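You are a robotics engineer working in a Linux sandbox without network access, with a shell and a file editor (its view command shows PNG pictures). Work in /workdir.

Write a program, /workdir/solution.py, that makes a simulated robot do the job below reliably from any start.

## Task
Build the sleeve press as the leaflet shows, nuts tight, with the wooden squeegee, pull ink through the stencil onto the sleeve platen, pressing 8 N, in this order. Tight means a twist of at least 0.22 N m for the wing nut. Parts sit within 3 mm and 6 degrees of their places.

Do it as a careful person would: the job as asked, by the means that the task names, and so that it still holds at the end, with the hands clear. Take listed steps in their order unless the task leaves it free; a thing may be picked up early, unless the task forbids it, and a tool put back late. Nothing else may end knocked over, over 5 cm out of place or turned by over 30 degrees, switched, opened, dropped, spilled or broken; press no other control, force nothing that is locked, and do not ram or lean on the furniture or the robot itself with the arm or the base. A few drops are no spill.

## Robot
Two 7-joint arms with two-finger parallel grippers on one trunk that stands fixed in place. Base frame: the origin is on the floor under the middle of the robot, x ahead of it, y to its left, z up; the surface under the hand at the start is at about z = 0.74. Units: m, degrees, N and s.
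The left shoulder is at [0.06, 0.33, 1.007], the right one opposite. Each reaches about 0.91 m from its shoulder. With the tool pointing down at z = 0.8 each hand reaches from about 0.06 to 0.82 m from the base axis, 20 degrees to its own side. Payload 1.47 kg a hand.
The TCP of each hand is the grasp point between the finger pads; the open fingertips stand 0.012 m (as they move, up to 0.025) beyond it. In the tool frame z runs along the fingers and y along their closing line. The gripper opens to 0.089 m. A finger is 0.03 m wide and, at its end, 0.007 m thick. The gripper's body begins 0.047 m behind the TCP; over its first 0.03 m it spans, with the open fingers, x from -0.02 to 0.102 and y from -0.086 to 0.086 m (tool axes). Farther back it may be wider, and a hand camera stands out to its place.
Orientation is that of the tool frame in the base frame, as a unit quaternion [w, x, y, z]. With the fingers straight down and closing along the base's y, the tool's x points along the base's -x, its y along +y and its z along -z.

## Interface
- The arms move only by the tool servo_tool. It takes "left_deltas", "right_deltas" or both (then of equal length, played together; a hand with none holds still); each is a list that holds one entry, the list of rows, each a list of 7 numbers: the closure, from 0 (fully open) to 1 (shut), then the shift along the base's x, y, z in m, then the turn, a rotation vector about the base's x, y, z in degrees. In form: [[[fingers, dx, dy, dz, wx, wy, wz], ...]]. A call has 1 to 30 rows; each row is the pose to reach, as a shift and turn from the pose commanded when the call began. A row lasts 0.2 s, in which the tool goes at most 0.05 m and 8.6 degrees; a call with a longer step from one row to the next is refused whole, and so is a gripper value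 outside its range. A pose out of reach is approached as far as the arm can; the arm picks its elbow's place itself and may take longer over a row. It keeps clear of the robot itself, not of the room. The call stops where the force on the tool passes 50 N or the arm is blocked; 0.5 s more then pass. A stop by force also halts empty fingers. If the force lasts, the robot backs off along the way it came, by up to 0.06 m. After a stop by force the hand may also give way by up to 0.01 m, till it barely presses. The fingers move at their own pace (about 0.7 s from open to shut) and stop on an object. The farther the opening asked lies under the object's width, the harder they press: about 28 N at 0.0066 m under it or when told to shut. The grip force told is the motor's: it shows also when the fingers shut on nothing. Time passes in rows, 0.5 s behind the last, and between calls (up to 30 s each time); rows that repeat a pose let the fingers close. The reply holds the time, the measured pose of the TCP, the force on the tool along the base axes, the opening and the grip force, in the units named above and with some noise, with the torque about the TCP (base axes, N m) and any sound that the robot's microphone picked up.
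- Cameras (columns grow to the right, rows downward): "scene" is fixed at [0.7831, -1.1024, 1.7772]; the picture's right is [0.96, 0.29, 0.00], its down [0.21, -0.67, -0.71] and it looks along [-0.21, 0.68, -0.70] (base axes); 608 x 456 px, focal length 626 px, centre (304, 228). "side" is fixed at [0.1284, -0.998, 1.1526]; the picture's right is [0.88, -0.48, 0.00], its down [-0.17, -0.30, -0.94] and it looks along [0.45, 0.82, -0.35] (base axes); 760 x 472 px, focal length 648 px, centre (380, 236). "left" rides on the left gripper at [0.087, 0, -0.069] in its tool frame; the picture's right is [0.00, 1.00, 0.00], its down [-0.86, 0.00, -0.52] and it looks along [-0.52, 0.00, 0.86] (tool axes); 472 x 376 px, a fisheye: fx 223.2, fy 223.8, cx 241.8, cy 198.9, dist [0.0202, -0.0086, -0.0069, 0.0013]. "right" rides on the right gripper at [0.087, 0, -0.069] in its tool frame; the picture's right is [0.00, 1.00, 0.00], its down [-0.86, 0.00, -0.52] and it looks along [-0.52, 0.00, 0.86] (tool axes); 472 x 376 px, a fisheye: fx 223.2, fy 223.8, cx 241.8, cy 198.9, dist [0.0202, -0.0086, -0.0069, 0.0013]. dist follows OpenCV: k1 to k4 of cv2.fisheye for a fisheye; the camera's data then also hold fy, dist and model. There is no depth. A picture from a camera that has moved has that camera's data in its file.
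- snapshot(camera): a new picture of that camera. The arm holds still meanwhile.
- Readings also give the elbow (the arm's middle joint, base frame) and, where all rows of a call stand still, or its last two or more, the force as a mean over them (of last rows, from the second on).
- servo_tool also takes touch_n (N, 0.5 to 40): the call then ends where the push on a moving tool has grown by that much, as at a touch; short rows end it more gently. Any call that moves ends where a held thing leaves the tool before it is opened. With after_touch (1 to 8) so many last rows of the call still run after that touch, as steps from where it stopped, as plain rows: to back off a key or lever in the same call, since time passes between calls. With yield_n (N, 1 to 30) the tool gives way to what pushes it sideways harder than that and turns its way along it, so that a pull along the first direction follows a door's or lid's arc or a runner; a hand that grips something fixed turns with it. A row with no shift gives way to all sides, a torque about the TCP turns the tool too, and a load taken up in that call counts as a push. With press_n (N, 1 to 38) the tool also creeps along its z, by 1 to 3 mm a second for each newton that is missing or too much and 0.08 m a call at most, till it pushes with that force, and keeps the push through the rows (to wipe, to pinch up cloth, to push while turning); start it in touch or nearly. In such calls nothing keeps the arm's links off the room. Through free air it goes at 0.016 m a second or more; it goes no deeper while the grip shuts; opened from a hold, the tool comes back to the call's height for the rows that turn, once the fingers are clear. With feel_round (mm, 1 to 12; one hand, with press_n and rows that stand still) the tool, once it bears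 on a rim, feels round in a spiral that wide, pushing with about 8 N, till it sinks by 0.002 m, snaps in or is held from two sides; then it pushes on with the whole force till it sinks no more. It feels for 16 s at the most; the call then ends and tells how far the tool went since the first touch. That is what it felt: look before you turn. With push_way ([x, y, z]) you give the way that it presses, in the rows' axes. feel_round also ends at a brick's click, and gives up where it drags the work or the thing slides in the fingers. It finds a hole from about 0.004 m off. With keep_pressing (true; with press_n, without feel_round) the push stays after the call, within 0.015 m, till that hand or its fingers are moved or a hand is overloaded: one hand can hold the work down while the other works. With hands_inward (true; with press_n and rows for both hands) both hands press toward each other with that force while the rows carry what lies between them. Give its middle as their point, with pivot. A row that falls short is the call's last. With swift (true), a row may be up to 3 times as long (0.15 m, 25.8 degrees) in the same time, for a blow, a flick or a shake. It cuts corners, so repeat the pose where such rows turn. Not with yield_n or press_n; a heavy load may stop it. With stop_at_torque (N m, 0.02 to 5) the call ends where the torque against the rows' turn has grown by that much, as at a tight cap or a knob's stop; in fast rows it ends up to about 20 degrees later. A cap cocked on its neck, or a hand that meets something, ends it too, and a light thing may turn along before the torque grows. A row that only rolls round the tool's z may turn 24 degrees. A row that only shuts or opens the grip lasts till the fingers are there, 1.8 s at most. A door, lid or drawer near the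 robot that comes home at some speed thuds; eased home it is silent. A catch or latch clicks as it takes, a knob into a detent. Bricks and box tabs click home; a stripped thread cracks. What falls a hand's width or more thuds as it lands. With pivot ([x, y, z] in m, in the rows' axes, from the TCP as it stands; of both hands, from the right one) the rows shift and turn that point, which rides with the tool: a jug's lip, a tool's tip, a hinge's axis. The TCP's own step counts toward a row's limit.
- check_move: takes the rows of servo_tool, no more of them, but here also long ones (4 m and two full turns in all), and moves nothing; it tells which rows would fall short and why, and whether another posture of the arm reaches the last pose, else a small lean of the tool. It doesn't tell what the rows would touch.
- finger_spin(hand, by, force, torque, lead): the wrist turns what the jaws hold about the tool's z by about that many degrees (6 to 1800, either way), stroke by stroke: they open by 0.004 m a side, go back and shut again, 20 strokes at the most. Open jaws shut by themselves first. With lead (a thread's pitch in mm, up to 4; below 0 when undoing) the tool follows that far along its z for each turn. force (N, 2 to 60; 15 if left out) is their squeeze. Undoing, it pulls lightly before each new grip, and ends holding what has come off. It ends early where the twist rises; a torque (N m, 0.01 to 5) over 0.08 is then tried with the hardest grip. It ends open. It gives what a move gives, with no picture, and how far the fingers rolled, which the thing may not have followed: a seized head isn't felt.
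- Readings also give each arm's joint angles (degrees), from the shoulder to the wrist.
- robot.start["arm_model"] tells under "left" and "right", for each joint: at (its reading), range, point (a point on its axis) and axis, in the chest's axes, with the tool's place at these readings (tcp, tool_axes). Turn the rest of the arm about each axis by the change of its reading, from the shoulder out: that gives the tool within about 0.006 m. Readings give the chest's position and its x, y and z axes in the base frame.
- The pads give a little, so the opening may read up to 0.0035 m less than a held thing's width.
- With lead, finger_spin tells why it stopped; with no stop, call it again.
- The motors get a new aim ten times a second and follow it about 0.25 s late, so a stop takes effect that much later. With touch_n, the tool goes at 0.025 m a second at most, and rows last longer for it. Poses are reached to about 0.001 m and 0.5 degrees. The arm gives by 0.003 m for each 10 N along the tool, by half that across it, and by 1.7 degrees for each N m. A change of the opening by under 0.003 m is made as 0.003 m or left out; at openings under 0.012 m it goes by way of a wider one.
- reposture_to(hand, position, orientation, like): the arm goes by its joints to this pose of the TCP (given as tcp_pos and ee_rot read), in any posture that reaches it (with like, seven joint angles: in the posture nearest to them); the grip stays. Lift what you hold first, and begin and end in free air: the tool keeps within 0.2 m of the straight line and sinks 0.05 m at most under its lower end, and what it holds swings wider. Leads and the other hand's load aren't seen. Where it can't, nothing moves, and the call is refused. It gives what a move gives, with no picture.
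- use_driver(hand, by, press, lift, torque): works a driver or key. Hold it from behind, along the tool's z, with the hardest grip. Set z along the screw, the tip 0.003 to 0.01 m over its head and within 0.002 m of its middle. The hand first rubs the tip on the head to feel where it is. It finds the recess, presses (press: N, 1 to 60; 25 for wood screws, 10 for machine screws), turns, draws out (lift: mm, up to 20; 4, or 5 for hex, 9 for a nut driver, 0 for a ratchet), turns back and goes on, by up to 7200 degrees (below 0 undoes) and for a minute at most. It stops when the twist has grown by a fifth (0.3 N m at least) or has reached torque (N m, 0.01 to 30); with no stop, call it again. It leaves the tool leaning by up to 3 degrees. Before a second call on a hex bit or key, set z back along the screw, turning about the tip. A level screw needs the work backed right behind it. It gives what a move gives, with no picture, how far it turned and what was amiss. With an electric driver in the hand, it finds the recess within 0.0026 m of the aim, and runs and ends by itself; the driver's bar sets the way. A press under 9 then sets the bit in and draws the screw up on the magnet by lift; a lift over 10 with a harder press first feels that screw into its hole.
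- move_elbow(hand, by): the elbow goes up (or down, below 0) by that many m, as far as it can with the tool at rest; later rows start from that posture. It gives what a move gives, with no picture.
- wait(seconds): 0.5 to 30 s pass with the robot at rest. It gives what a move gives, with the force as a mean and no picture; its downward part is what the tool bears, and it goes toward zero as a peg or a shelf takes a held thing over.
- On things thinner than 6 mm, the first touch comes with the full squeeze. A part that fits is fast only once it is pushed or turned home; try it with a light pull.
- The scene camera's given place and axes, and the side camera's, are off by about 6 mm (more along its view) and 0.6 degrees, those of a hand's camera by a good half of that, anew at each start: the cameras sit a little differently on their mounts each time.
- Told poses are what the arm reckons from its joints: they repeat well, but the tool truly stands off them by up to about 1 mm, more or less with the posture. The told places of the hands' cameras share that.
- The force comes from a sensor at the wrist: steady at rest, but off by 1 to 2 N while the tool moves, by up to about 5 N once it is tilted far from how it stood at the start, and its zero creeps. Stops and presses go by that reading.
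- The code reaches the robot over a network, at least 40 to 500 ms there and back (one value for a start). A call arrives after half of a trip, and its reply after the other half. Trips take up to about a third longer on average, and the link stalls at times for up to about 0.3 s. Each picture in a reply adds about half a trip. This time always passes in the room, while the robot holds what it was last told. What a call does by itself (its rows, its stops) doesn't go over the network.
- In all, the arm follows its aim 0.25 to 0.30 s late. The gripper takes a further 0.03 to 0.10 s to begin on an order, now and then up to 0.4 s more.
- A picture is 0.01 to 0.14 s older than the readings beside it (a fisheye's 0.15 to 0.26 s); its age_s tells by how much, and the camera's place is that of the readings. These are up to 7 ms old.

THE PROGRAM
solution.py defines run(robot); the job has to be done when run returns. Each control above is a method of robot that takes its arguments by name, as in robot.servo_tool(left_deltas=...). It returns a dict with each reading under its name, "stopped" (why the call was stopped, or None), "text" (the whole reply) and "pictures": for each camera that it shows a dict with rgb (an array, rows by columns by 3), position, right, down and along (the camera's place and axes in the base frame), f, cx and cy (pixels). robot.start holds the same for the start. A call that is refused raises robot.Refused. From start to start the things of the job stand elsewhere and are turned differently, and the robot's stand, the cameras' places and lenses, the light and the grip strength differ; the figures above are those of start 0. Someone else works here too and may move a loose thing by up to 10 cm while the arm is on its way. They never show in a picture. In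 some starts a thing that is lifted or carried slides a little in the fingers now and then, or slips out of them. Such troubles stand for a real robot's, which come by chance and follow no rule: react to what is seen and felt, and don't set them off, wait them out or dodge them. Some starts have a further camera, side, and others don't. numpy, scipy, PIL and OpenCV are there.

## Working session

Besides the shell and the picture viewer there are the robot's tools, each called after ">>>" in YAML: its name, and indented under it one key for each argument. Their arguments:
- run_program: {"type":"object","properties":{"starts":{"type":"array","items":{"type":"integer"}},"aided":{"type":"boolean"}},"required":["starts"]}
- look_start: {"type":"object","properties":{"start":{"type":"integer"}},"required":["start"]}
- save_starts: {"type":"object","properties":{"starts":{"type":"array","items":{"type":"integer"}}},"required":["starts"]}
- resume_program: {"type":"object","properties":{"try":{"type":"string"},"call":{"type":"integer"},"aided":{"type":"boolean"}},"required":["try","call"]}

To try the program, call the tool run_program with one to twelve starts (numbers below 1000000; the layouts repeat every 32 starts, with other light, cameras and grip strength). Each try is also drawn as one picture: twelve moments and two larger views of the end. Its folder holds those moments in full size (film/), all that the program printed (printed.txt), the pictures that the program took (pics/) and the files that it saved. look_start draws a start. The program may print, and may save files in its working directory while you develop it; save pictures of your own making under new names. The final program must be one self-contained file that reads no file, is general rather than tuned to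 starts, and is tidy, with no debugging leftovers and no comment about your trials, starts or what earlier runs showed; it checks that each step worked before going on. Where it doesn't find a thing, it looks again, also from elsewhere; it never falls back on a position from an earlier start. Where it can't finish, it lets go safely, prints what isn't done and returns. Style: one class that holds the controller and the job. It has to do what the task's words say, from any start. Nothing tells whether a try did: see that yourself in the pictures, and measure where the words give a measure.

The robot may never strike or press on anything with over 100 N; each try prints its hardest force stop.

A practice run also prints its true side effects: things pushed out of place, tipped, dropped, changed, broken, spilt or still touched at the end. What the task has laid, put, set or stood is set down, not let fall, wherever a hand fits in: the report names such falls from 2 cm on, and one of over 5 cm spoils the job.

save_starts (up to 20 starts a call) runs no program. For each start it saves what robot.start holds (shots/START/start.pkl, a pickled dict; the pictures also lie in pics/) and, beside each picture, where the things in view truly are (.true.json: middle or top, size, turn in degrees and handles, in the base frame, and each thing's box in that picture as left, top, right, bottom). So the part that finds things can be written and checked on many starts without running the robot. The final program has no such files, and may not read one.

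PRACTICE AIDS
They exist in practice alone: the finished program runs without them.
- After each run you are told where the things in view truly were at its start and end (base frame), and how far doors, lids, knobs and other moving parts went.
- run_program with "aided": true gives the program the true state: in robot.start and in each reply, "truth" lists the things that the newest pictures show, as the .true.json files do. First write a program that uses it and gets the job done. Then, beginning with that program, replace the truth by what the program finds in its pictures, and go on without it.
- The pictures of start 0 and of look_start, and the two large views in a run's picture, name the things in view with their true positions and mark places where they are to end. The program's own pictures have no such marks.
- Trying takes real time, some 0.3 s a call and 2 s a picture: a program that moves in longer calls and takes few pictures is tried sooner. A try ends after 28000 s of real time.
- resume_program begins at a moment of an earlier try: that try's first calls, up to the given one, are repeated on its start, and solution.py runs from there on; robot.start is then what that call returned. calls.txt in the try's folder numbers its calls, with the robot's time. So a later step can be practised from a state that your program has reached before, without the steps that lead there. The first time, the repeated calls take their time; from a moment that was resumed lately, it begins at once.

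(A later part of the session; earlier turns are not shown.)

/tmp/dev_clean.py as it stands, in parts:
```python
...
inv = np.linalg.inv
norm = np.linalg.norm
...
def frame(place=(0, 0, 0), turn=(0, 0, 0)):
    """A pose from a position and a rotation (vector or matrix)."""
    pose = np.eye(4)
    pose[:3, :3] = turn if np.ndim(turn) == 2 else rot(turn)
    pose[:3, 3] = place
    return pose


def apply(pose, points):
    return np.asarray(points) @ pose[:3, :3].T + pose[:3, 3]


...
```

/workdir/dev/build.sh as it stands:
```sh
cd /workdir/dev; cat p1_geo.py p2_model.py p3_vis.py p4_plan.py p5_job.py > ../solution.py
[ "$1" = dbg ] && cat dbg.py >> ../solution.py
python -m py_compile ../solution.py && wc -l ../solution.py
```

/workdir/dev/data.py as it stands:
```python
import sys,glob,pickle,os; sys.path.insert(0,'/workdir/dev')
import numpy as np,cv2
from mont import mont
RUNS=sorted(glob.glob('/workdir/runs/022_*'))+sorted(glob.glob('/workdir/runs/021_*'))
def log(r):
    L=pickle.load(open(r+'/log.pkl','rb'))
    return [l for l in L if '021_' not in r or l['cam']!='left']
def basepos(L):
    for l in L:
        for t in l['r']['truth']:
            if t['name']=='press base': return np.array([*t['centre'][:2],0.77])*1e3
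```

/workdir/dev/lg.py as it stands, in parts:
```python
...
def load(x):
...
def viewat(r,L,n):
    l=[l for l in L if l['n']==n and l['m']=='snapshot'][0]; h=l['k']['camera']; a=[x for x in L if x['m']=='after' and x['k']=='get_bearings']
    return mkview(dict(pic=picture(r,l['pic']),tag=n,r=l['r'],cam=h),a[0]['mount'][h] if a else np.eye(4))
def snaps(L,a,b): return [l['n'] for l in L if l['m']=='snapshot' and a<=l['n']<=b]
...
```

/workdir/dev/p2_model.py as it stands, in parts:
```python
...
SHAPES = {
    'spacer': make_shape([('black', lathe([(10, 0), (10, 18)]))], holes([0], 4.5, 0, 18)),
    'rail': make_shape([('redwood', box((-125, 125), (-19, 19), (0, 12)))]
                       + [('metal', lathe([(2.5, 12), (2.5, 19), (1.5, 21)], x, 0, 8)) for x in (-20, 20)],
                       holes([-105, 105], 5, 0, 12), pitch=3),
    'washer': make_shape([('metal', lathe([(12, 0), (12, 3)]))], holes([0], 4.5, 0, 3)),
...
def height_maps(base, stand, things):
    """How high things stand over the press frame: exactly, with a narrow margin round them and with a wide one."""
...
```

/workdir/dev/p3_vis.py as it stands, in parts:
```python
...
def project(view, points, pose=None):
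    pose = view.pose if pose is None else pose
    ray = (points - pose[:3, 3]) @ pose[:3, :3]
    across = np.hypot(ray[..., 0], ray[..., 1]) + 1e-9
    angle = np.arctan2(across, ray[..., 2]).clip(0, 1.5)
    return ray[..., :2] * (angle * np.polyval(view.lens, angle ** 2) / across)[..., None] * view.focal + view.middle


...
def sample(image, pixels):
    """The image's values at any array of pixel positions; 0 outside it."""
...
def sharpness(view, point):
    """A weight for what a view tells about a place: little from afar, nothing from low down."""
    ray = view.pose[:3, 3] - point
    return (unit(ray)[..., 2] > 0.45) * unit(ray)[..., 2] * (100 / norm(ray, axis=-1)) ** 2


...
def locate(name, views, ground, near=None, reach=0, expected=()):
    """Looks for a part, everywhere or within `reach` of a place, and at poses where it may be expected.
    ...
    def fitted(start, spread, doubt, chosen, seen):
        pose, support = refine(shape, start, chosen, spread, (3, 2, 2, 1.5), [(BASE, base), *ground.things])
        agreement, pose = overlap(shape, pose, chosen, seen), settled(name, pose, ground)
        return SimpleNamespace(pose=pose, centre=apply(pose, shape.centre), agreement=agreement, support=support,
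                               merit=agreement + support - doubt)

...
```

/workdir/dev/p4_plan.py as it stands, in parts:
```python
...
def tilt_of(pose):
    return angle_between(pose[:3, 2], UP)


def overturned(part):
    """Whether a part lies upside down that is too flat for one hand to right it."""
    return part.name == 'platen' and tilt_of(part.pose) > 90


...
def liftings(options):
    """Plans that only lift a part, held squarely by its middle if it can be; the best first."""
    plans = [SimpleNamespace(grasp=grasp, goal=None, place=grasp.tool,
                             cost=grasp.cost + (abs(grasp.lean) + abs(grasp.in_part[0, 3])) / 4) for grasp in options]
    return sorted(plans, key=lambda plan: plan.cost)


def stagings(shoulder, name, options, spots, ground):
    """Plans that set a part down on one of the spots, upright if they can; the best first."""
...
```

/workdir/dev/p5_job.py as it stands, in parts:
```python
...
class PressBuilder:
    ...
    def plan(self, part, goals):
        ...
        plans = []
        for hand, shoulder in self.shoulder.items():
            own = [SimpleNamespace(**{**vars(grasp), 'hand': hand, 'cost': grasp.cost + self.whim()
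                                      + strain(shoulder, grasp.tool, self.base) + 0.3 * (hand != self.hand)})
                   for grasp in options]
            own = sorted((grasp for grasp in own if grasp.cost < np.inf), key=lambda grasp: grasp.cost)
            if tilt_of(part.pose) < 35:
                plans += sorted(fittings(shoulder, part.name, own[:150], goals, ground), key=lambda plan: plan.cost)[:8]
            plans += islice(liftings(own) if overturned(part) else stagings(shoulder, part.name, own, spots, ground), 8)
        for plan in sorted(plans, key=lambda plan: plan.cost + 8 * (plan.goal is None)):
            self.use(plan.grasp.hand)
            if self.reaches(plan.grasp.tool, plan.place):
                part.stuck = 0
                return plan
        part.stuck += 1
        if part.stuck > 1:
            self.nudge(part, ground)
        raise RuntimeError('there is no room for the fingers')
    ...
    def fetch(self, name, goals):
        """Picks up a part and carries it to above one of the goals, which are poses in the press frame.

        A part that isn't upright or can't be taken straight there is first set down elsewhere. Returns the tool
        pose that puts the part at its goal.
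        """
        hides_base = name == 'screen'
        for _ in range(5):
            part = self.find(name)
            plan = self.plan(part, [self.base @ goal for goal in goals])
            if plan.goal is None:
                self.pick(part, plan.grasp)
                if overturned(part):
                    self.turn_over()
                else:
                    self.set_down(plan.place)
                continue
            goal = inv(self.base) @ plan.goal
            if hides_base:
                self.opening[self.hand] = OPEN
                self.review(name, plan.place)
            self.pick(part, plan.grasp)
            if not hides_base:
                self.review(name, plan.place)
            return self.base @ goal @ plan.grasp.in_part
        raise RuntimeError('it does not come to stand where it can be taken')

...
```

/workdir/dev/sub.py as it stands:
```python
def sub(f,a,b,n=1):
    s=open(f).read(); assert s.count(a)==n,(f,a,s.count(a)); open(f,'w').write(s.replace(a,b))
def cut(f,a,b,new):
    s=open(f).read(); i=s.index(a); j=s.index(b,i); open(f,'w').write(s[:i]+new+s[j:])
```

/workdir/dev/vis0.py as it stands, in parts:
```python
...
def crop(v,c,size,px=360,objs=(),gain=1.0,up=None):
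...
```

```bash
cd /workdir/dev; cat mk.py; cat > t83.py <<'E'
# platen in the first stock-taking with the overturned rest
import lg, glob, sys, re, time
from lg import *
D=sorted(sum((glob.glob(f'/workdir/runs/{x}_*') for x in sys.argv[1].split(',')),[]))
for d in D[int(sys.argv[2])::2]:
    r,L=load(d.split('/')[-1]); a=[x for x in L if x['m']=='after' and x['k']=='get_bearings'][0]; B=a['base']
    V=[viewat(r,L,n) for n in snaps(L,0,a['n'])][-14:]
    others=[(SHAPES[p['name']],p['pose']) for p in a['parts'] if p['name'] in('screen','rail') and p['pose'] is not None]
    t0=time.process_time(); F=locate('platen',V,height_maps(B,frame((290,0,-30)),others))
    t=[t for v in V for t in v.truth if t['name'].endswith('platen')][0]
    print(d[-3:],['%.2f+%.2f t%.0f e%.1f'%(f.agreement,f.support,tilt_of(f.pose),norm(f.centre-np.array(t['centre'])*1e3)) for f in F[:2]],'%.1f'%(time.process_time()-t0),flush=True)
E
(timeout 550 python t83.py 039,040,041,042 0 > /tmp/a0.txt 2>&1 &) ; timeout 550 python t83.py 039,040,041,042 1 > /tmp/a1.txt 2>&1; sleep 5; cat /tmp/a0.txt /tmp/a1.txt
```

```text
import glob
exec(''.join(open(f).read() for f in sorted(glob.glob('/workdir/dev/p[1-5]_*.py'))))
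from data import *
def toolpose(r,h):
    w,x,y,z=r[h+'_ee_rot']; return frame(np.array(r[h+'_tcp_pos'])*1e3,Rotation.from_quat([x,y,z,w]).as_matrix())
def mkview(l,mount=np.eye(4)):
    v=make_view(l['pic'],mount); v.tag=l['tag']; v.truth=l['r'].get('truth'); v.h=l['cam']
    if l['cam'] in('left','right'):
        T=toolpose(l['r'],l['cam']); f,r=gripper_boxes(*[l['r'][l['cam']+'_width']*1e3]*2); v.tool=T
        for b in f+r[:5]: paint(v.usable,project(v,apply(T,lattice(b,12))),0,4)
    return v
def crop(v,c,size,px=240,objs=(),gain=1.0,img=None):
    eye=v.pose[:3,3]; z=unit(c-eye); x=unit(np.cross(v.pose[:3,1],z)); y=np.cross(z,x)
    g=(np.arange(px)-px/2+.5)*size/px
    P=c+g[None,:,None]*x+g[:,None,None]*y
    im=cv2.remap(v.image if img is None else img,project(v,P).astype('float32'),None,cv2.INTER_CUBIC)[...,::-1]
    im=(im*gain).clip(0,255).astype('uint8').copy()
    for S,T in objs:
        i,s=visible_edges(S,apply(inv(T),eye)); Q=apply(T,S.edge[i])-eye
        Q=Q/(Q@z)[:,None]*norm(c-eye)
        for a,b in zip(Q@x,Q@y): cv2.circle(im,(int((a*px/size+px/2)),int((b*px/size+px/2))),0 if px<300 else 1,(0,255,0),-1)
    return im
513 ['0.95+0.87 t0 e0.7', '0.59+0.27 t180 e97.5'] 3.9
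521 ['0.93+0.65 t0 e0.9', '0.56+0.26 t180 e111.8'] 3.8
524 ['0.95+0.84 t0 e0.7', '0.56+0.37 t180 e96.0'] 3.6
538 ['0.94+0.71 t0 e1.2'] 3.7
542 ['0.96+0.75 t0 e1.2', '0.53+0.30 t180 e86.8'] 3.8
545 ['0.94+0.79 t0 e0.5', '0.56+0.33 t180 e97.4'] 3.6
578 ['0.93+0.67 t0 e0.7'] 3.6
581 ['0.93+0.61 t0 e1.1', '0.52+0.27 t180 e85.4'] 3.6
587 ['0.94+0.79 t0 e1.0', '0.73+0.28 t180 e128.1'] 3.7
593 ['0.94+0.80 t0 e2.9', '0.56+0.24 t180 e88.5'] 3.6
595 ['0.93+0.60 t0 e0.8', '0.61+0.25 t180 e141.1'] 3.5
603 ['0.96+0.67 t0 e1.4', '0.47+0.20 t180 e241.5'] 3.8
608 ['0.96+0.73 t0 e1.1', '0.54+0.29 t180 e84.2'] 3.5
613 ['0.94+0.83 t0 e0.7', '0.54+0.38 t180 e82.0'] 3.6
619 ['0.95+0.69 t0 e0.6', '0.73+0.34 t180 e129.1'] 3.6
627 ['0.93+0.85 t0 e1.4', '0.60+0.34 t180 e142.2'] 3.8
635 ['0.94+0.65 t3 e1.5', '0.48+0.23 t180 e242.6'] 3.7
642 ['0.93+0.81 t0 e1.6'] 3.6
647 ['0.95+0.71 t0 e1.4', '0.52+0.32 t180 e189.4'] 3.3
654 ['0.94+0.78 t0 e0.6', '0.48+0.25 t180 e124.8'] 3.6
660 ['0.95+0.85 t0 e1.0', '0.55+0.29 t180 e233.1'] 3.2
667 ['0.96+0.75 t0 e0.9', '0.49+0.27 t180 e242.1'] 3.8
520 ['0.95+0.54 t0 e0.5', '0.78+0.35 t157 e190.4'] 4.1
523 ['0.94+0.74 t0 e2.0', '0.72+0.37 t180 e129.2'] 3.8
535 ['0.95+0.75 t0 e1.5', '0.57+0.30 t180 e95.6'] 3.7
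541 ['0.95+0.72 t0 e0.7', '0.72+0.39 t149 e204.3'] 3.7
543 ['0.94+0.60 t0 e0.9', '0.94+0.60 t149 e235.3'] 3.4
553 ['0.94+0.78 t0 e1.1', '0.54+0.31 t180 e113.0'] 3.7
579 ['0.95+0.70 t0 e1.1', '0.60+0.45 t176 e180.7'] 3.7
585 ['0.94+0.72 t0 e1.6', '0.55+0.33 t180 e111.7'] 3.7
588 ['0.94+0.76 t0 e1.1', '0.58+0.33 t180 e98.3'] 3.6
594 ['0.94+0.73 t0 e1.0', '0.67+0.69 t139 e219.2'] 3.2
597 ['0.95+0.86 t0 e1.3', '0.77+0.72 t149 e226.6'] 2.9
605 ['0.95+0.70 t0 e1.6', '0.73+0.35 t153 e207.1'] 3.4
610 ['0.95+0.76 t0 e1.1'] 3.6
616 ['0.94+0.62 t0 e0.8', '0.77+0.44 t156 e189.4'] 3.8
622 ['0.95+0.69 t0 e0.9', '0.45+0.26 t180 e127.1'] 3.6
631 ['0.95+0.75 t0 e1.0', '0.58+0.27 t180 e96.0'] 3.8
637 ['0.96+0.81 t0 e0.9', '0.74+0.44 t147 e203.9'] 3.6
645 ['0.94+0.76 t0 e1.8', '0.52+0.30 t180 e88.4'] 3.5
651 ['0.94+0.77 t0 e1.1', '0.73+0.34 t180 e128.1'] 3.5
659 ['0.94+0.76 t0 e0.5', '0.59+0.31 t180 e160.7'] 3.7
664 ['0.95+0.72 t0 e1.2', '0.72+0.39 t156 e172.1'] 3.2
669 ['0.95+0.78 t0 e1.3', '0.71+0.42 t149 e205.2'] 3.5
```

```bash
cd /workdir/dev; cat > t84.py <<'E'
import lg, glob, sys, re, time
from lg import *
rows=[]
for x in ['039_start543','040_start597','040_start594','040_start587']:
    r,L=load(x); a=[x for x in L if x['m']=='after' and x['k']=='get_bearings'][0]; B=a['base']
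    V=[viewat(r,L,n) for n in snaps(L,0,a['n'])][-14:]
    others=[(SHAPES[p['name']],p['pose']) for p in a['parts'] if p['name'] in('screen','rail') and p['pose'] is not None]
    F=locate('platen',V,height_maps(B,frame((290,0,-30)),others)); f=F[1]; print(x,apply(inv(B),f.centre).round(),f.merit)
    W=sorted(V,key=lambda v:-sharpness(v,f.centre)*sample(v.usable,project(v,f.centre[None]))[0])[:3]
    rows.append(np.hstack([crop(v,f.centre,240,300,[(SHAPES['platen'],f.pose)]) for v in W]))
cv2.imwrite('../view/a.png',np.vstack(rows))
E
python t84.py
```

```text
039_start543 [ -41. -432.  -70.] 1.4855642735768757
040_start597 [ -75. -420.  -44.] 1.4404239563954995
040_start594 [-111. -452.  -65.] 1.302644071147527
040_start587 [  47. -327.  -12.] 1.0063331820615513
```

View /workdir/view/a.png

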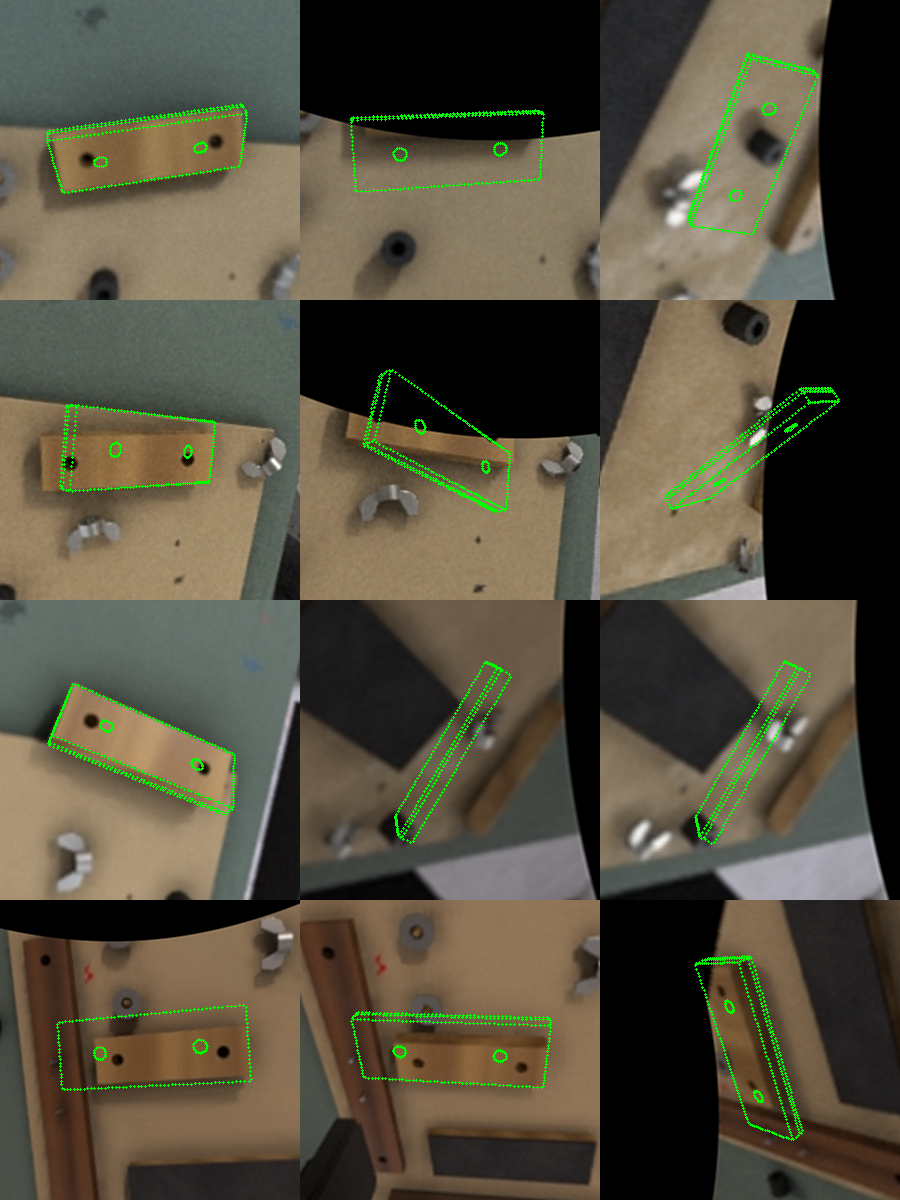

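```bash
cd /workdir/dev; python - <<'E'
from sub import sub
sub('p4_plan.py', '''def overturned(part):
    """Whether a part lies upside down that is too flat for one hand to right it."""
    return part.name == 'platen' and tilt_of(part.pose) > 90
''', '''def overturned(name, pose):
    """Whether a part lies upside down that is too flat for one hand to right it."""
    return name == 'platen' and tilt_of(pose) > 90
''')
sub('p3_vis.py', '''                               merit=agreement + support - doubt)''', '''                               merit=agreement + support - doubt - 0.3 * overturned(name, pose))''')
sub('p5_job.py', '''            plans += islice(liftings(own) if overturned(part) else stagings(shoulder, part.name, own, spots, ground), 8)
''', '''            plans += islice(liftings(own) if overturned(part.name, part.pose)
                            else stagings(shoulder, part.name, own, spots, ground), 8)
''')
sub('p5_job.py', '''                if overturned(part):''', '''                if overturned(name, part.pose):''')
E
ls ../runs/045_start710 ../runs/045_start710/pics | head -30; ls ../runs/045_start710/pics | wc -l; cat ../runs/045_start710/printed.txt | tail -30; sed -n 215,300p p3_vis.py
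```

```text
../runs/045_start710:
calls.txt
film
film.png
pics
printed.txt
solution.py

../runs/045_start710/pics:
000_left.json
000_left.png
000_right.json
000_right.png
000_scene.json
000_scene.png
000_side.json
000_side.png
002_left.json
002_left.png
008_right.json
008_right.png
012_right.json
012_right.png
015_right.json
015_right.png
017_right.json
017_right.png
022_right.json
022_right.png
026_right.json
1710
wing nut tightened with 0.47 N m
wing nut tightened with 0.41 N m
fitting a fork: something is in the way
fitting a riser: stopped in row 5 (right hand): the held thing left the tool; the commanded pose is now the measured one
fitting a platen: stopped in row 7 (left hand): the held thing left the tool; the commanded pose is now the measured one
fitting a platen: it is not where it was
fitting a platen: it is not to be seen
fitting a platen: it is not to be seen
fitting a platen: it is not to be seen
fitting a platen: it is not to be seen
fitting a platen: it is not to be seen
fitting a platen: it is not to be seen
fitting a platen: it is not to be seen
fitting a platen: it is not to be seen
fitting a platen: it is not to be seen
fitting a platen: it is not to be seen
fitting a platen: it is not to be seen
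fitting a platen: it is not to be seen
fitting a platen: it is not to be seen
fitting a platen: it is not to be seen
Not done: fitting a platen, fitting a pad, fitting a pad, fitting a screen, printing, putting the squeegee back, checking.

def find_stand(views, base):
    """The pose of the leaflet's stand in the press frame: the wide oblong behind the board where no table shows."""
    pitch = 4
    grid = plane_grid(np.array([310., 0, TABLE_LEVEL]), 100, pitch)
    table = np.zeros(grid.shape[:2], np.float32)
    for view in views:
        pixels = project(view, apply(base, grid))
        table = np.maximum(table, sample(colour_chances(view, base)['table'] * view.usable, pixels))
    table = (2 * table - 1) * (grid[..., 0] > 172)
    best = -np.inf, None
    for yaw in range(-18, 19):
        x, y, _ = np.moveaxis(plane_grid(np.zeros(3), 65, pitch) @ rot([0, 0, yaw]), -1, 0)
        outside = np.maximum(-x - STAND_DEPTH / 2 + 6, abs(y) - STAND_WIDTH / 2)
        template = np.sign(outside) * (abs(outside) < 20) * (x < 0)
        _, top, _, (column, row) = cv2.minMaxLoc(cv2.matchTemplate(table, np.float32(template), cv2.TM_CCORR))
        if top > best[0]:
            best = top, frame(grid[row + 65, column + 65], [0, 0, yaw])
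    return best[1]


def evidence(view, ground, colour):
    """Per pixel: from 1 where the colour is seen to -1 where it isn't; nearer 0 where other things may deceive."""
    base, telling, in_sight = ground.base, view.usable.copy(), np.ones_like(view.usable)
    values = 2 * colour_chances(view, base)[colour] - 1
    alike = {colour}.union(*(group for group in LOOKALIKES if colour in group))
    if colour in ('metal', 'black'):
        telling[(view.backdrop == 0) & (values > -0.5)] = 0
    if colour == 'metal':
        x, y = footing(view, base @ ground.stand, 0)
        telling[(x > -STAND_DEPTH / 2 - 6) & (abs(y) < STAND_WIDTH / 2 + 60) & (values > -0.5)] = 0
    if colour == 'redwood':
        rim = np.zeros_like(telling)
        paint(rim, project(view, apply(base, lattice([(-130, 130), (-140, 140), (BOARD_LEVEL, 0)], 30))), 1, 2)
        telling[rim > cv2.erode(np.uint8(view.backdrop == 3), np.ones((7, 7)))] = 0
    for solid, own in zip(BASE.solids + BOARD.solids, BASE.colours + BOARD.colours):
        if own == colour:
            paint(telling, project(view, apply(base, solid)), 0, 1)
    for shape, pose in ground.things:
        paint(telling if shape.colours[0] in alike else in_sight, project(view, apply(pose, shape.edge)), 0, 1)
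        for solid, own in zip(shape.solids, shape.colours):
            if own in alike:
                paint(telling, project(view, apply(pose, solid)), 0, 1)
        if colour == 'metal' and shape is SHAPES['platen']:
            top = np.zeros_like(telling)
            paint(top, project(view, apply(pose, lattice([(-73, 73), (-26, 26), (12, 12)], 20))), 1)
            if np.any(top := top * view.usable > 0):
                brightness = colour_features(view)[top, 0]
                values[top], telling[top] = np.clip((brightness - np.median(brightness) - 0.3) / 0.1, -1, 1), 1
    return np.where(in_sight | (values > 0), values, 0.2 * values) * telling


def colour_view(view, seen):
    """A stand-in for a view that shows only the outlines of a part's colours."""
    image = np.dstack(list(seen.values())) * 20
    usable = cv2.erode(np.uint8(image[..., 0] != 0), np.ones((5, 5)))
    return SimpleNamespace(**{**vars(view), 'image': image, 'usable': usable, 'creases': False})


def silhouettes(shape, pose, eye, centre, half, pitch):
    """For each of the shape's colours, where it shows when cast from the eye onto a plane_grid."""
    names = list(dict.fromkeys(shape.colours))
    canvas = np.zeros((2 * half + 1,) * 2, np.uint8)
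    solids = [apply(pose, solid) - eye for solid in shape.solids]
    for k in np.argsort([-norm(solid.mean(0)) for solid in solids]):
        cast = eye[:2] + solids[k][:, :2] * (centre[2] - eye[2]) / solids[k][:, 2:]
        paint(canvas, (cast - centre[:2]) / pitch + half, names.index(shape.colours[k]) + 1)
    return {name: np.float32(canvas == k + 1) for k, name in enumerate(names)}


def sharpness(view, point):
    """A weight for what a view tells about a place: little from afar, nothing from low down."""
    ray = view.pose[:3, 3] - point
    return (unit(ray)[..., 2] > 0.45) * unit(ray)[..., 2] * (100 / norm(ray, axis=-1)) ** 2


def overlap(shape, pose, views, maps):
    """How well the shape's silhouettes agree with the colours in the pictures, from 0 to 1."""
    centre, pitch = apply(pose, shape.centre), max(0.7, shape.radius / 60)
    half = int(1.6 * shape.radius / pitch) + 8
    shared = joint = whole = 1e-6
    for view, seen in zip(views, maps):
        pixels, weight = project(view, plane_grid(centre, half, pitch)), sharpness(view, centre)
        masks = silhouettes(shape, pose, view.pose[:3, 3], centre, half, pitch)
        body = sum(masks.values())
        fringe = cv2.dilate(body, np.ones((17, 17))) - body
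```

```bash
cd /workdir; bash dev/build.sh dbg
```

```text
2074 ../solution.py
```

>>> run_program:
  starts: [716,717,718,719]
  aided: true

```text
start 716: the program ran to its end; ended at 363 s after 184 calls; force stops 0; side effects: none; picture: runs/048_start716/film.png
truly, at the start (base frame, m): rail spacer middle [0.466, -0.464, 0.761], turned 90.0 degrees; rail washer middle [0.581, -0.405, 0.762], turned -90.0 degrees; rail spacer middle [0.431, -0.4, 0.761], turned 157.0 degrees; rail washer middle [0.581, -0.461, 0.762], turned -90.0 degrees; register rail middle [0.646, -0.345, 0.762], turned -90.0 degrees; platen riser middle [0.521, -0.337, 0.761], turned -90.0 degrees; sleeve platen middle [0.521, -0.248, 0.758], turned -90.0 degrees; sleeve screen middle [0.565, 0.315, 0.769], turned -90.0 degrees; wing nut middle [0.497, -0.378, 0.76], turned 10.0 degrees; screen pad middle [0.357, 0.097, 0.767], turned 18.0 degrees; wing nut middle [0.371, -0.408, 0.76], turned -157.0 degrees; screen pad middle [0.461, 0.177, 0.767], turned 68.0 degrees; register fork middle [0.377, 0.306, 0.76], turned -96.0 degrees; wooden squeegee middle [0.371, 0.387, 0.789], turned -16.0 degrees; press base middle [0.521, -0.04, 0.783], turned -90.0 degrees; press board middle [0.521, -0.04, 0.755], turned -90.0 degrees
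truly, at the end (base frame, m): rail spacer middle [0.466, -0.464, 0.761], turned 90.0 degrees; rail washer middle [0.581, -0.405, 0.762], turned -90.0 degrees; rail spacer middle [0.431, -0.4, 0.761], turned 157.0 degrees; rail washer middle [0.581, -0.461, 0.762], turned -90.0 degrees; register rail middle [0.646, -0.345, 0.762], turned -90.0 degrees; platen riser middle [0.515, -0.041, 0.779], turned -90.0 degrees; sleeve platen middle [0.515, -0.041, 0.793], turned -90.0 degrees; sleeve screen middle [0.565, 0.315, 0.769], turned -90.0 degrees; wing nut middle [0.495, -0.379, 0.76], turned 10.0 degrees; screen pad middle [0.36, 0.098, 0.767], turned 18.0 degrees; wing nut middle [0.368, -0.409, 0.759], turned -157.0 degrees; screen pad middle [0.459, 0.178, 0.767], turned 158.0 degrees; register fork middle [0.377, 0.306, 0.76], turned -96.0 degrees; wooden squeegee middle [0.371, 0.387, 0.789], turned -17.0 degrees
platen:.
t=363 calls=184 pics=45 cpu=41 mem=275

start 717: the program ran to its end; ended at 374 s after 186 calls; force stops 0; side effects: none; picture: runs/048_start717/film.png
truly, at the start (base frame, m): rail spacer middle [0.41, -0.036, 0.761], turned 5.0 degrees; rail washer middle [0.631, -0.255, 0.762], turned -90.0 degrees; rail spacer middle [0.761, -0.278, 0.749], turned 104.0 degrees; rail washer middle [0.631, -0.311, 0.762], turned -90.0 degrees; register rail middle [0.696, -0.195, 0.762], turned -90.0 degrees; platen riser middle [0.571, -0.187, 0.761], turned -90.0 degrees; sleeve platen middle [0.571, -0.098, 0.758], turned -90.0 degrees; sleeve screen middle [0.615, 0.465, 0.769], turned -90.0 degrees; wing nut middle [0.525, -0.234, 0.76], turned -18.0 degrees; screen pad middle [0.56, 0.317, 0.767], turned -147.0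 degrees; wing nut middle [0.527, -0.298, 0.76], turned 59.0 degrees; screen pad middle [0.465, 0.32, 0.767], turned -23.0 degrees; register fork middle [0.385, 0.544, 0.751], turned 87.0 degrees; wooden squeegee middle [0.611, 0.32, 0.789], turned -90.0 degrees; press base middle [0.571, 0.11, 0.783], turned -90.0 degrees; press board middle [0.571, 0.11, 0.755], turned -90.0 degrees
truly, at the end (base frame, m): rail spacer middle [0.41, -0.036, 0.761], turned 5.0 degrees; rail washer middle [0.631, -0.255, 0.762], turned -90.0 degrees; rail spacer middle [0.761, -0.278, 0.749], turned 104.0 degrees; rail washer middle [0.631, -0.311, 0.762], turned -90.0 degrees; register rail middle [0.696, -0.195, 0.762], turned -90.0 degrees; platen riser middle [0.565, 0.109, 0.779], turned -90.0 degrees; sleeve platen middle [0.565, 0.11, 0.793], turned -90.0 degrees; sleeve screen middle [0.615, 0.465, 0.769], turned -90.0 degrees; wing nut middle [0.528, -0.235, 0.76], turned -18.0 degrees; screen pad middle [0.561, 0.314, 0.767], turned -71.0 degrees; wing nut middle [0.529, -0.295, 0.76], turned 59.0 degrees; screen pad middle [0.465, 0.321, 0.767], turned 50.0 degrees; register fork middle [0.385, 0.544, 0.751], turned 87.0 degrees; wooden squeegee middle [0.611, 0.32, 0.789], turned -90.0 degrees; red t-shirt middle [0.61, -0.587, 0.766], its own corners (two of the hem, then the upper outer ends) [[0.602, -0.605, 0.741], [0.661, -0.571, 0.741], [0.697, -0.549, 0.745], [0.537, -0.653, 0.741]], the middle of its top edge [0.725, -0.587, 0.741], 24% lying open
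flip:.
t=374 calls=186 pics=45 cpu=43 mem=275

start 718: the program ran to its end; ended at 352 s after 185 calls; force stops 0; side effects: none; picture: runs/048_start718/film.png
truly, at the start (base frame, m): rail spacer middle [0.587, -0.268, 0.761], turned 126.0 degrees; rail washer middle [0.631, -0.255, 0.762], turned -90.0 degrees; rail spacer middle [0.455, -0.205, 0.761], turned -179.0 degrees; rail washer middle [0.631, -0.311, 0.762], turned -90.0 degrees; register rail middle [0.696, -0.195, 0.762], turned -90.0 degrees; platen riser middle [0.512, -0.208, 0.761], turned -10.0 degrees; sleeve platen middle [0.571, -0.098, 0.758], turned -90.0 degrees; sleeve screen middle [0.615, 0.465, 0.769], turned -90.0 degrees; wing nut middle [0.441, -0.319, 0.76], turned 28.0 degrees; screen pad middle [0.463, 0.476, 0.767], turned 116.0 degrees; wing nut middle [0.397, -0.189, 0.75], turned 3.0 degrees; screen pad middle [0.515, 0.307, 0.767], turned 145.0 degrees; register fork middle [0.462, 0.411, 0.76], turned -127.0 degrees; wooden squeegee middle [0.611, 0.32, 0.789], turned -90.0 degrees; press base middle [0.571, 0.11, 0.783], turned -90.0 degrees; press board middle [0.571, 0.11, 0.755], turned -90.0 degrees
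truly, at the end (base frame, m): rail spacer middle [0.587, -0.268, 0.761], turned 126.0 degrees; rail washer middle [0.631, -0.255, 0.762], turned -90.0 degrees; rail spacer middle [0.455, -0.205, 0.761], turned -179.0 degrees; rail washer middle [0.631, -0.311, 0.762], turned -90.0 degrees; register rail middle [0.696, -0.195, 0.762], turned -90.0 degrees; platen riser middle [0.565, 0.111, 0.779], turned -90.0 degrees; sleeve platen middle [0.566, 0.11, 0.793], turned -90.0 degrees; sleeve screen middle [0.615, 0.465, 0.769], turned -90.0 degrees; wing nut middle [0.443, -0.317, 0.76], turned 28.0 degrees; screen pad middle [0.465, 0.479, 0.767], turned 46.0 degrees; wing nut middle [0.397, -0.189, 0.75], turned 3.0 degrees; screen pad middle [0.515, 0.308, 0.767], turned 59.0 degrees; register fork middle [0.462, 0.411, 0.76], turned -127.0 degrees; wooden squeegee middle [0.611, 0.32, 0.789], turned -90.0 degrees; red t-shirt middle [0.61, -0.587, 0.766], its own corners (two of the hem, then the upper outer ends) [[0.602, -0.605, 0.741], [0.661, -0.571, 0.741], [0.697, -0.549, 0.745], [0.537, -0.653, 0.741]], the middle of its top edge [0.725, -0.587, 0.741], 24% lying open

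t=352 calls=185 pics=45 cpu=45 mem=275

start 719: the program ran to its end; ended at 387 s after 190 calls; force stops 0; side effects: none; picture: runs/048_start719/film.png
truly, at the start (base frame, m): rail spacer middle [0.361, -0.171, 0.761], turned -114.0 degrees; rail washer middle [0.581, -0.305, 0.762], turned -90.0 degrees; rail spacer middle [0.415, -0.295, 0.761], turned 95.0 degrees; rail washer middle [0.581, -0.361, 0.762], turned -90.0 degrees; register rail middle [0.74, -0.234, 0.759], turned -172.0 degrees; platen riser middle [0.499, -0.355, 0.761], turned -149.0 degrees; sleeve platen middle [0.521, -0.148, 0.758], turned -90.0 degrees; sleeve screen middle [0.565, 0.415, 0.769], turned -90.0 degrees; wing nut middle [0.617, -0.374, 0.76], turned 90.0 degrees; screen pad middle [0.343, 0.182, 0.762], turned -164.0 degrees; wing nut middle [0.654, -0.306, 0.76], turned 121.0 degrees; screen pad middle [0.358, 0.492, 0.767], turned -52.0 degrees; register fork middle [0.391, 0.447, 0.76], turned -171.0 degrees; wooden squeegee middle [0.561, 0.27, 0.789], turned -90.0 degrees; press base middle [0.521, 0.06, 0.783], turned -90.0 degrees; press board middle [0.521, 0.06, 0.755], turned -90.0 degrees
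truly, at the end (base frame, m): rail spacer middle [0.361, -0.171, 0.761], turned -114.0 degrees; rail washer middle [0.581, -0.305, 0.762], turned -90.0 degrees; rail spacer middle [0.415, -0.295, 0.761], turned 95.0 degrees; rail washer middle [0.581, -0.361, 0.762], turned -90.0 degrees; register rail middle [0.74, -0.234, 0.759], turned -172.0 degrees; platen riser middle [0.515, 0.06, 0.779], turned -90.0 degrees; sleeve platen middle [0.516, 0.06, 0.793], turned -90.0 degrees; sleeve screen middle [0.565, 0.415, 0.769], turned -90.0 degrees; wing nut middle [0.617, -0.371, 0.76], turned 90.0 degrees; screen pad middle [0.343, 0.182, 0.762], turned -165.0 degrees; wing nut middle [0.655, -0.308, 0.76], turned 121.0 degrees; screen pad middle [0.36, 0.49, 0.767], turned -58.0 degrees; register fork middle [0.391, 0.447, 0.76], turned -171.0 degrees; wooden squeegee middle [0.561, 0.27, 0.789], turned -90.0 degrees; red t-shirt middle [0.56, -0.637, 0.766], its own corners (two of the hem, then the upper outer ends) [[0.553, -0.655, 0.741], [0.611, -0.621, 0.741], [0.647, -0.599, 0.745], [0.487, -0.703, 0.741]], the middle of its top edge [0.675, -0.636, 0.741], 24% lying open
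flip:. platen:.
t=387 calls=190 pics=45 cpu=44 mem=276
```

```bash
cd /workdir; cp dev/final_045.txt solution.py; for s in 716 717 718 719; do echo == $s; grep -n -E "SETBACK|FLIPPED|turn_over|take_over|withdraw|set_aside|locate platen|= plan" runs/048_start$s/trace.txt | cut -c1-190; done
```

```text
== 716
38:  91.6 #55    locate platen ['<1.5 -208.1 -17.9|0> 0.94+0.60', '<18.9 -303.2 -6.0|0> 0.52+0.24']
195: 131.2 #63  = plan -> plan(grasp(right w36 l0 g0) fit><10.0 0.0 26.9|0> c0.3) F [-0.1  0.   0.3] M-0.01 w88.8 cpu0.4
213: 175.0 #93    locate platen ['<0.4 -207.7 -18.0|0> 0.96+0.52']
217: 175.0 #94  = plan -> plan(grasp(right w56 l0 g0) stage><0.4 -207.7 6.2|0> c0.0) F [0.2 0.  0. ] M-0.02 w88.8 cpu0.1
222: 191.5 #103  turn_over
223: 196.9 #104   take_over <-59.9 77.0 199.8|90> 56
225: 208.5 #107   withdraw
228: 218.4 #110   set_aside
232: 232.5 #115  FLIPPED platen<-19.4 79.0 1.1|0> t0
236: 238.2 #121    locate platen ['<-20.3 78.9 12.0|0> 0.98+0.57']
242: 238.2 #122  = plan -> plan(grasp(left w56 l0 g0) stage><-20.3 78.9 24.2|0> c0.0) F [ 0.   0.  -0.2] M0.00 w88.3 cpu0.1
247: 253.4 #131  turn_over
248: 259.2 #132   take_over <-58.9 5.1 199.9|90> 56
250: 271.6 #135   withdraw
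253: 280.6 #138   set_aside
257: 288.0 #140   !! set_aside something is in the way
258: 288.0 #140  !! turn_over something is in the way
259: 288.0 #140  SETBACK platen something is in the way
268: 323.2 #156    locate platen ['<-20.3 77.6 0.0|0> 0.96+0.49']
274: 323.2 #157  = plan -> plan(grasp(left w56 l0 g0) fit><-5.0 0.0 41.2|0> c0.2) F [-0.1  0.3  0.3] M0.01 w88.8 cpu1.0
== 717
36:  93.9 #55    locate platen ['<-0.1 -208.1 -18.0|0> 0.94+0.63', '<16.6 -303.4 -6.0|0> 0.58+0.35']
210: 135.3 #63  = plan -> plan(grasp(right w36 l0 g0) fit><-5.0 0.0 26.9|0> c0.0) F [-0.2  0.2 -0.1] M-0.01 w88.7 cpu0.4
228: 183.1 #94    locate platen ['<0.9 -207.2 -18.0|0> 0.97+0.55']
232: 183.1 #95  = plan -> plan(grasp(right w56 l0 g0) stage><0.9 -207.2 6.3|0> c0.0) F [-0.1  0.2  0. ] M0.00 w88.7 cpu0.1
237: 200.1 #104  turn_over
238: 205.7 #105   take_over <-59.8 -74.6 201.0|90> 56
240: 217.1 #108   withdraw
243: 226.2 #111   set_aside
248: 247.7 #117   !! set_aside something is in the way
249: 247.7 #117  !! turn_over something is in the way
250: 247.7 #117  SETBACK flip something is in the way
258: 271.8 #130    locate platen ['<0.4 -208.1 -6.0|0> 0.96+0.60']
266: 271.8 #131  = plan -> plan(grasp(right w56 l0 g0) stage><0.4 -208.1 6.3|0> c0.0) F [ 0.2 -0.1  0.4] M0.00 w88.7 cpu0.1
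271: 288.0 #140  turn_over
272: 293.5 #141   take_over <-59.9 -74.1 200.8|90> 56
274: 304.9 #144   withdraw
277: 314.0 #147   set_aside
284: 333.4 #158    locate platen ['<-20.2 -79.1 0.0|0> 0.97+0.49']
288: 333.4 #159  = plan -> plan(grasp(left w56 l0 g0) fit><-5.0 0.0 41.2|0> c0.0) F [ 0.1 -0.5 -0.1] M0.02 w88.7 cpu0.8
== 718
41:  90.1 #55    locate platen ['<-0.6 -207.5 -18.0|0> 0.94+0.60', '<-70.5 -313.9 -1.5|0> 0.44+0.30']
185: 132.4 #64  = plan -> plan(grasp(right w36 l0 g0) fit><10.0 -0.0 26.9|0> c0.3) F [ 0.4  0.5 -0.1] M0.00 w88.8 cpu0.5
203: 183.1 #97    locate platen ['<0.6 -207.1 -18.0|0> 0.94+0.62']
207: 183.1 #98  = plan -> plan(grasp(right w56 l0 g0) stage><0.6 -207.1 6.3|0> c0.0) F [0.1 0.4 0.2] M0.00 w88.8 cpu0.1
212: 198.0 #107  turn_over
213: 203.4 #108   take_over <-59.2 -73.9 198.9|90> 56
215: 214.8 #111   withdraw
218: 223.7 #114   set_aside
224: 244.2 #122  FLIPPED platen<-20.2 -80.6 0.8|0> t0
228: 250.2 #128    locate platen ['<-19.8 -80.1 12.0|0> 0.98+0.58']
234: 250.2 #129  = plan -> plan(grasp(left w56 l0 g0) stage><-19.8 -80.1 24.2|0> c0.0) F [ 0.   0.7 -0.6] M0.00 w88.3 cpu0.1
239: 265.2 #138  turn_over
240: 270.7 #139   take_over <-59.4 -145.5 199.7|90> 56
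242: 282.0 #142   withdraw
245: 290.9 #145   set_aside
252: 310.2 #156    locate platen ['<-22.2 -98.9 0.0|0> 0.96+0.46']
256: 310.2 #157  = plan -> plan(grasp(right w56 l0 g0) fit><-5.0 0.0 41.2|0> c0.0) F [ 0.1  0.7 -0.2] M0.00 w88.8 cpu0.9
== 719
43:  92.7 #55    locate platen ['<0.3 -209.3 -18.0|0> 0.95+0.79', '<-32.6 -402.4 -15.8|74> 0.65+0.44']
261: 132.0 #63  = plan -> plan(grasp(right w36 l0 g0) fit><-5.0 0.0 26.9|0> c0.0) F [ 0.2  0.6 -0.7] M0.01 w88.9 cpu0.4
279: 178.5 #93    locate platen ['<0.8 -207.5 -18.0|0> 0.95+0.71']
283: 178.5 #94  = plan -> plan(grasp(right w56 l0 g0) stage><0.8 -207.5 6.3|0> c0.0) F [ 0.2  0.6 -0.6] M0.01 w88.9 cpu0.1
288: 193.1 #103  turn_over
289: 198.6 #104   take_over <-59.8 -24.4 200.2|90> 56
291: 210.0 #107   withdraw
294: 218.7 #110   set_aside
298: 230.5 #113   !! set_aside something is in the way
299: 230.5 #113  !! turn_over something is in the way
300: 230.5 #113  SETBACK flip something is in the way
308: 256.0 #126    locate platen ['<0.7 -209.3 -6.0|0> 0.98+0.61']
316: 256.0 #127  = plan -> plan(grasp(right w56 l0 g0) stage><0.7 -209.3 6.2|0> c0.0) F [ 0.1  0.9 -0.8] M0.00 w88.9 cpu0.1
321: 270.7 #136  turn_over
322: 276.2 #137   take_over <-59.8 -23.9 199.6|90> 56
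324: 288.5 #140   withdraw
327: 297.4 #143   set_aside
331: 309.3 #146   !! set_aside something is in the way
332: 309.3 #146  !! turn_over something is in the way
333: 309.3 #146  SETBACK platen something is in the way
342: 346.4 #162    locate platen ['<1.5 -210.1 -18.0|0> 0.96+0.68']
348: 346.4 #163  = plan -> plan(grasp(right w56 l0 g0) fit><-5.0 0.0 41.2|0> c0.4) F [-0.2  1.   0. ] M0.01 w88.9 cpu0.6
```

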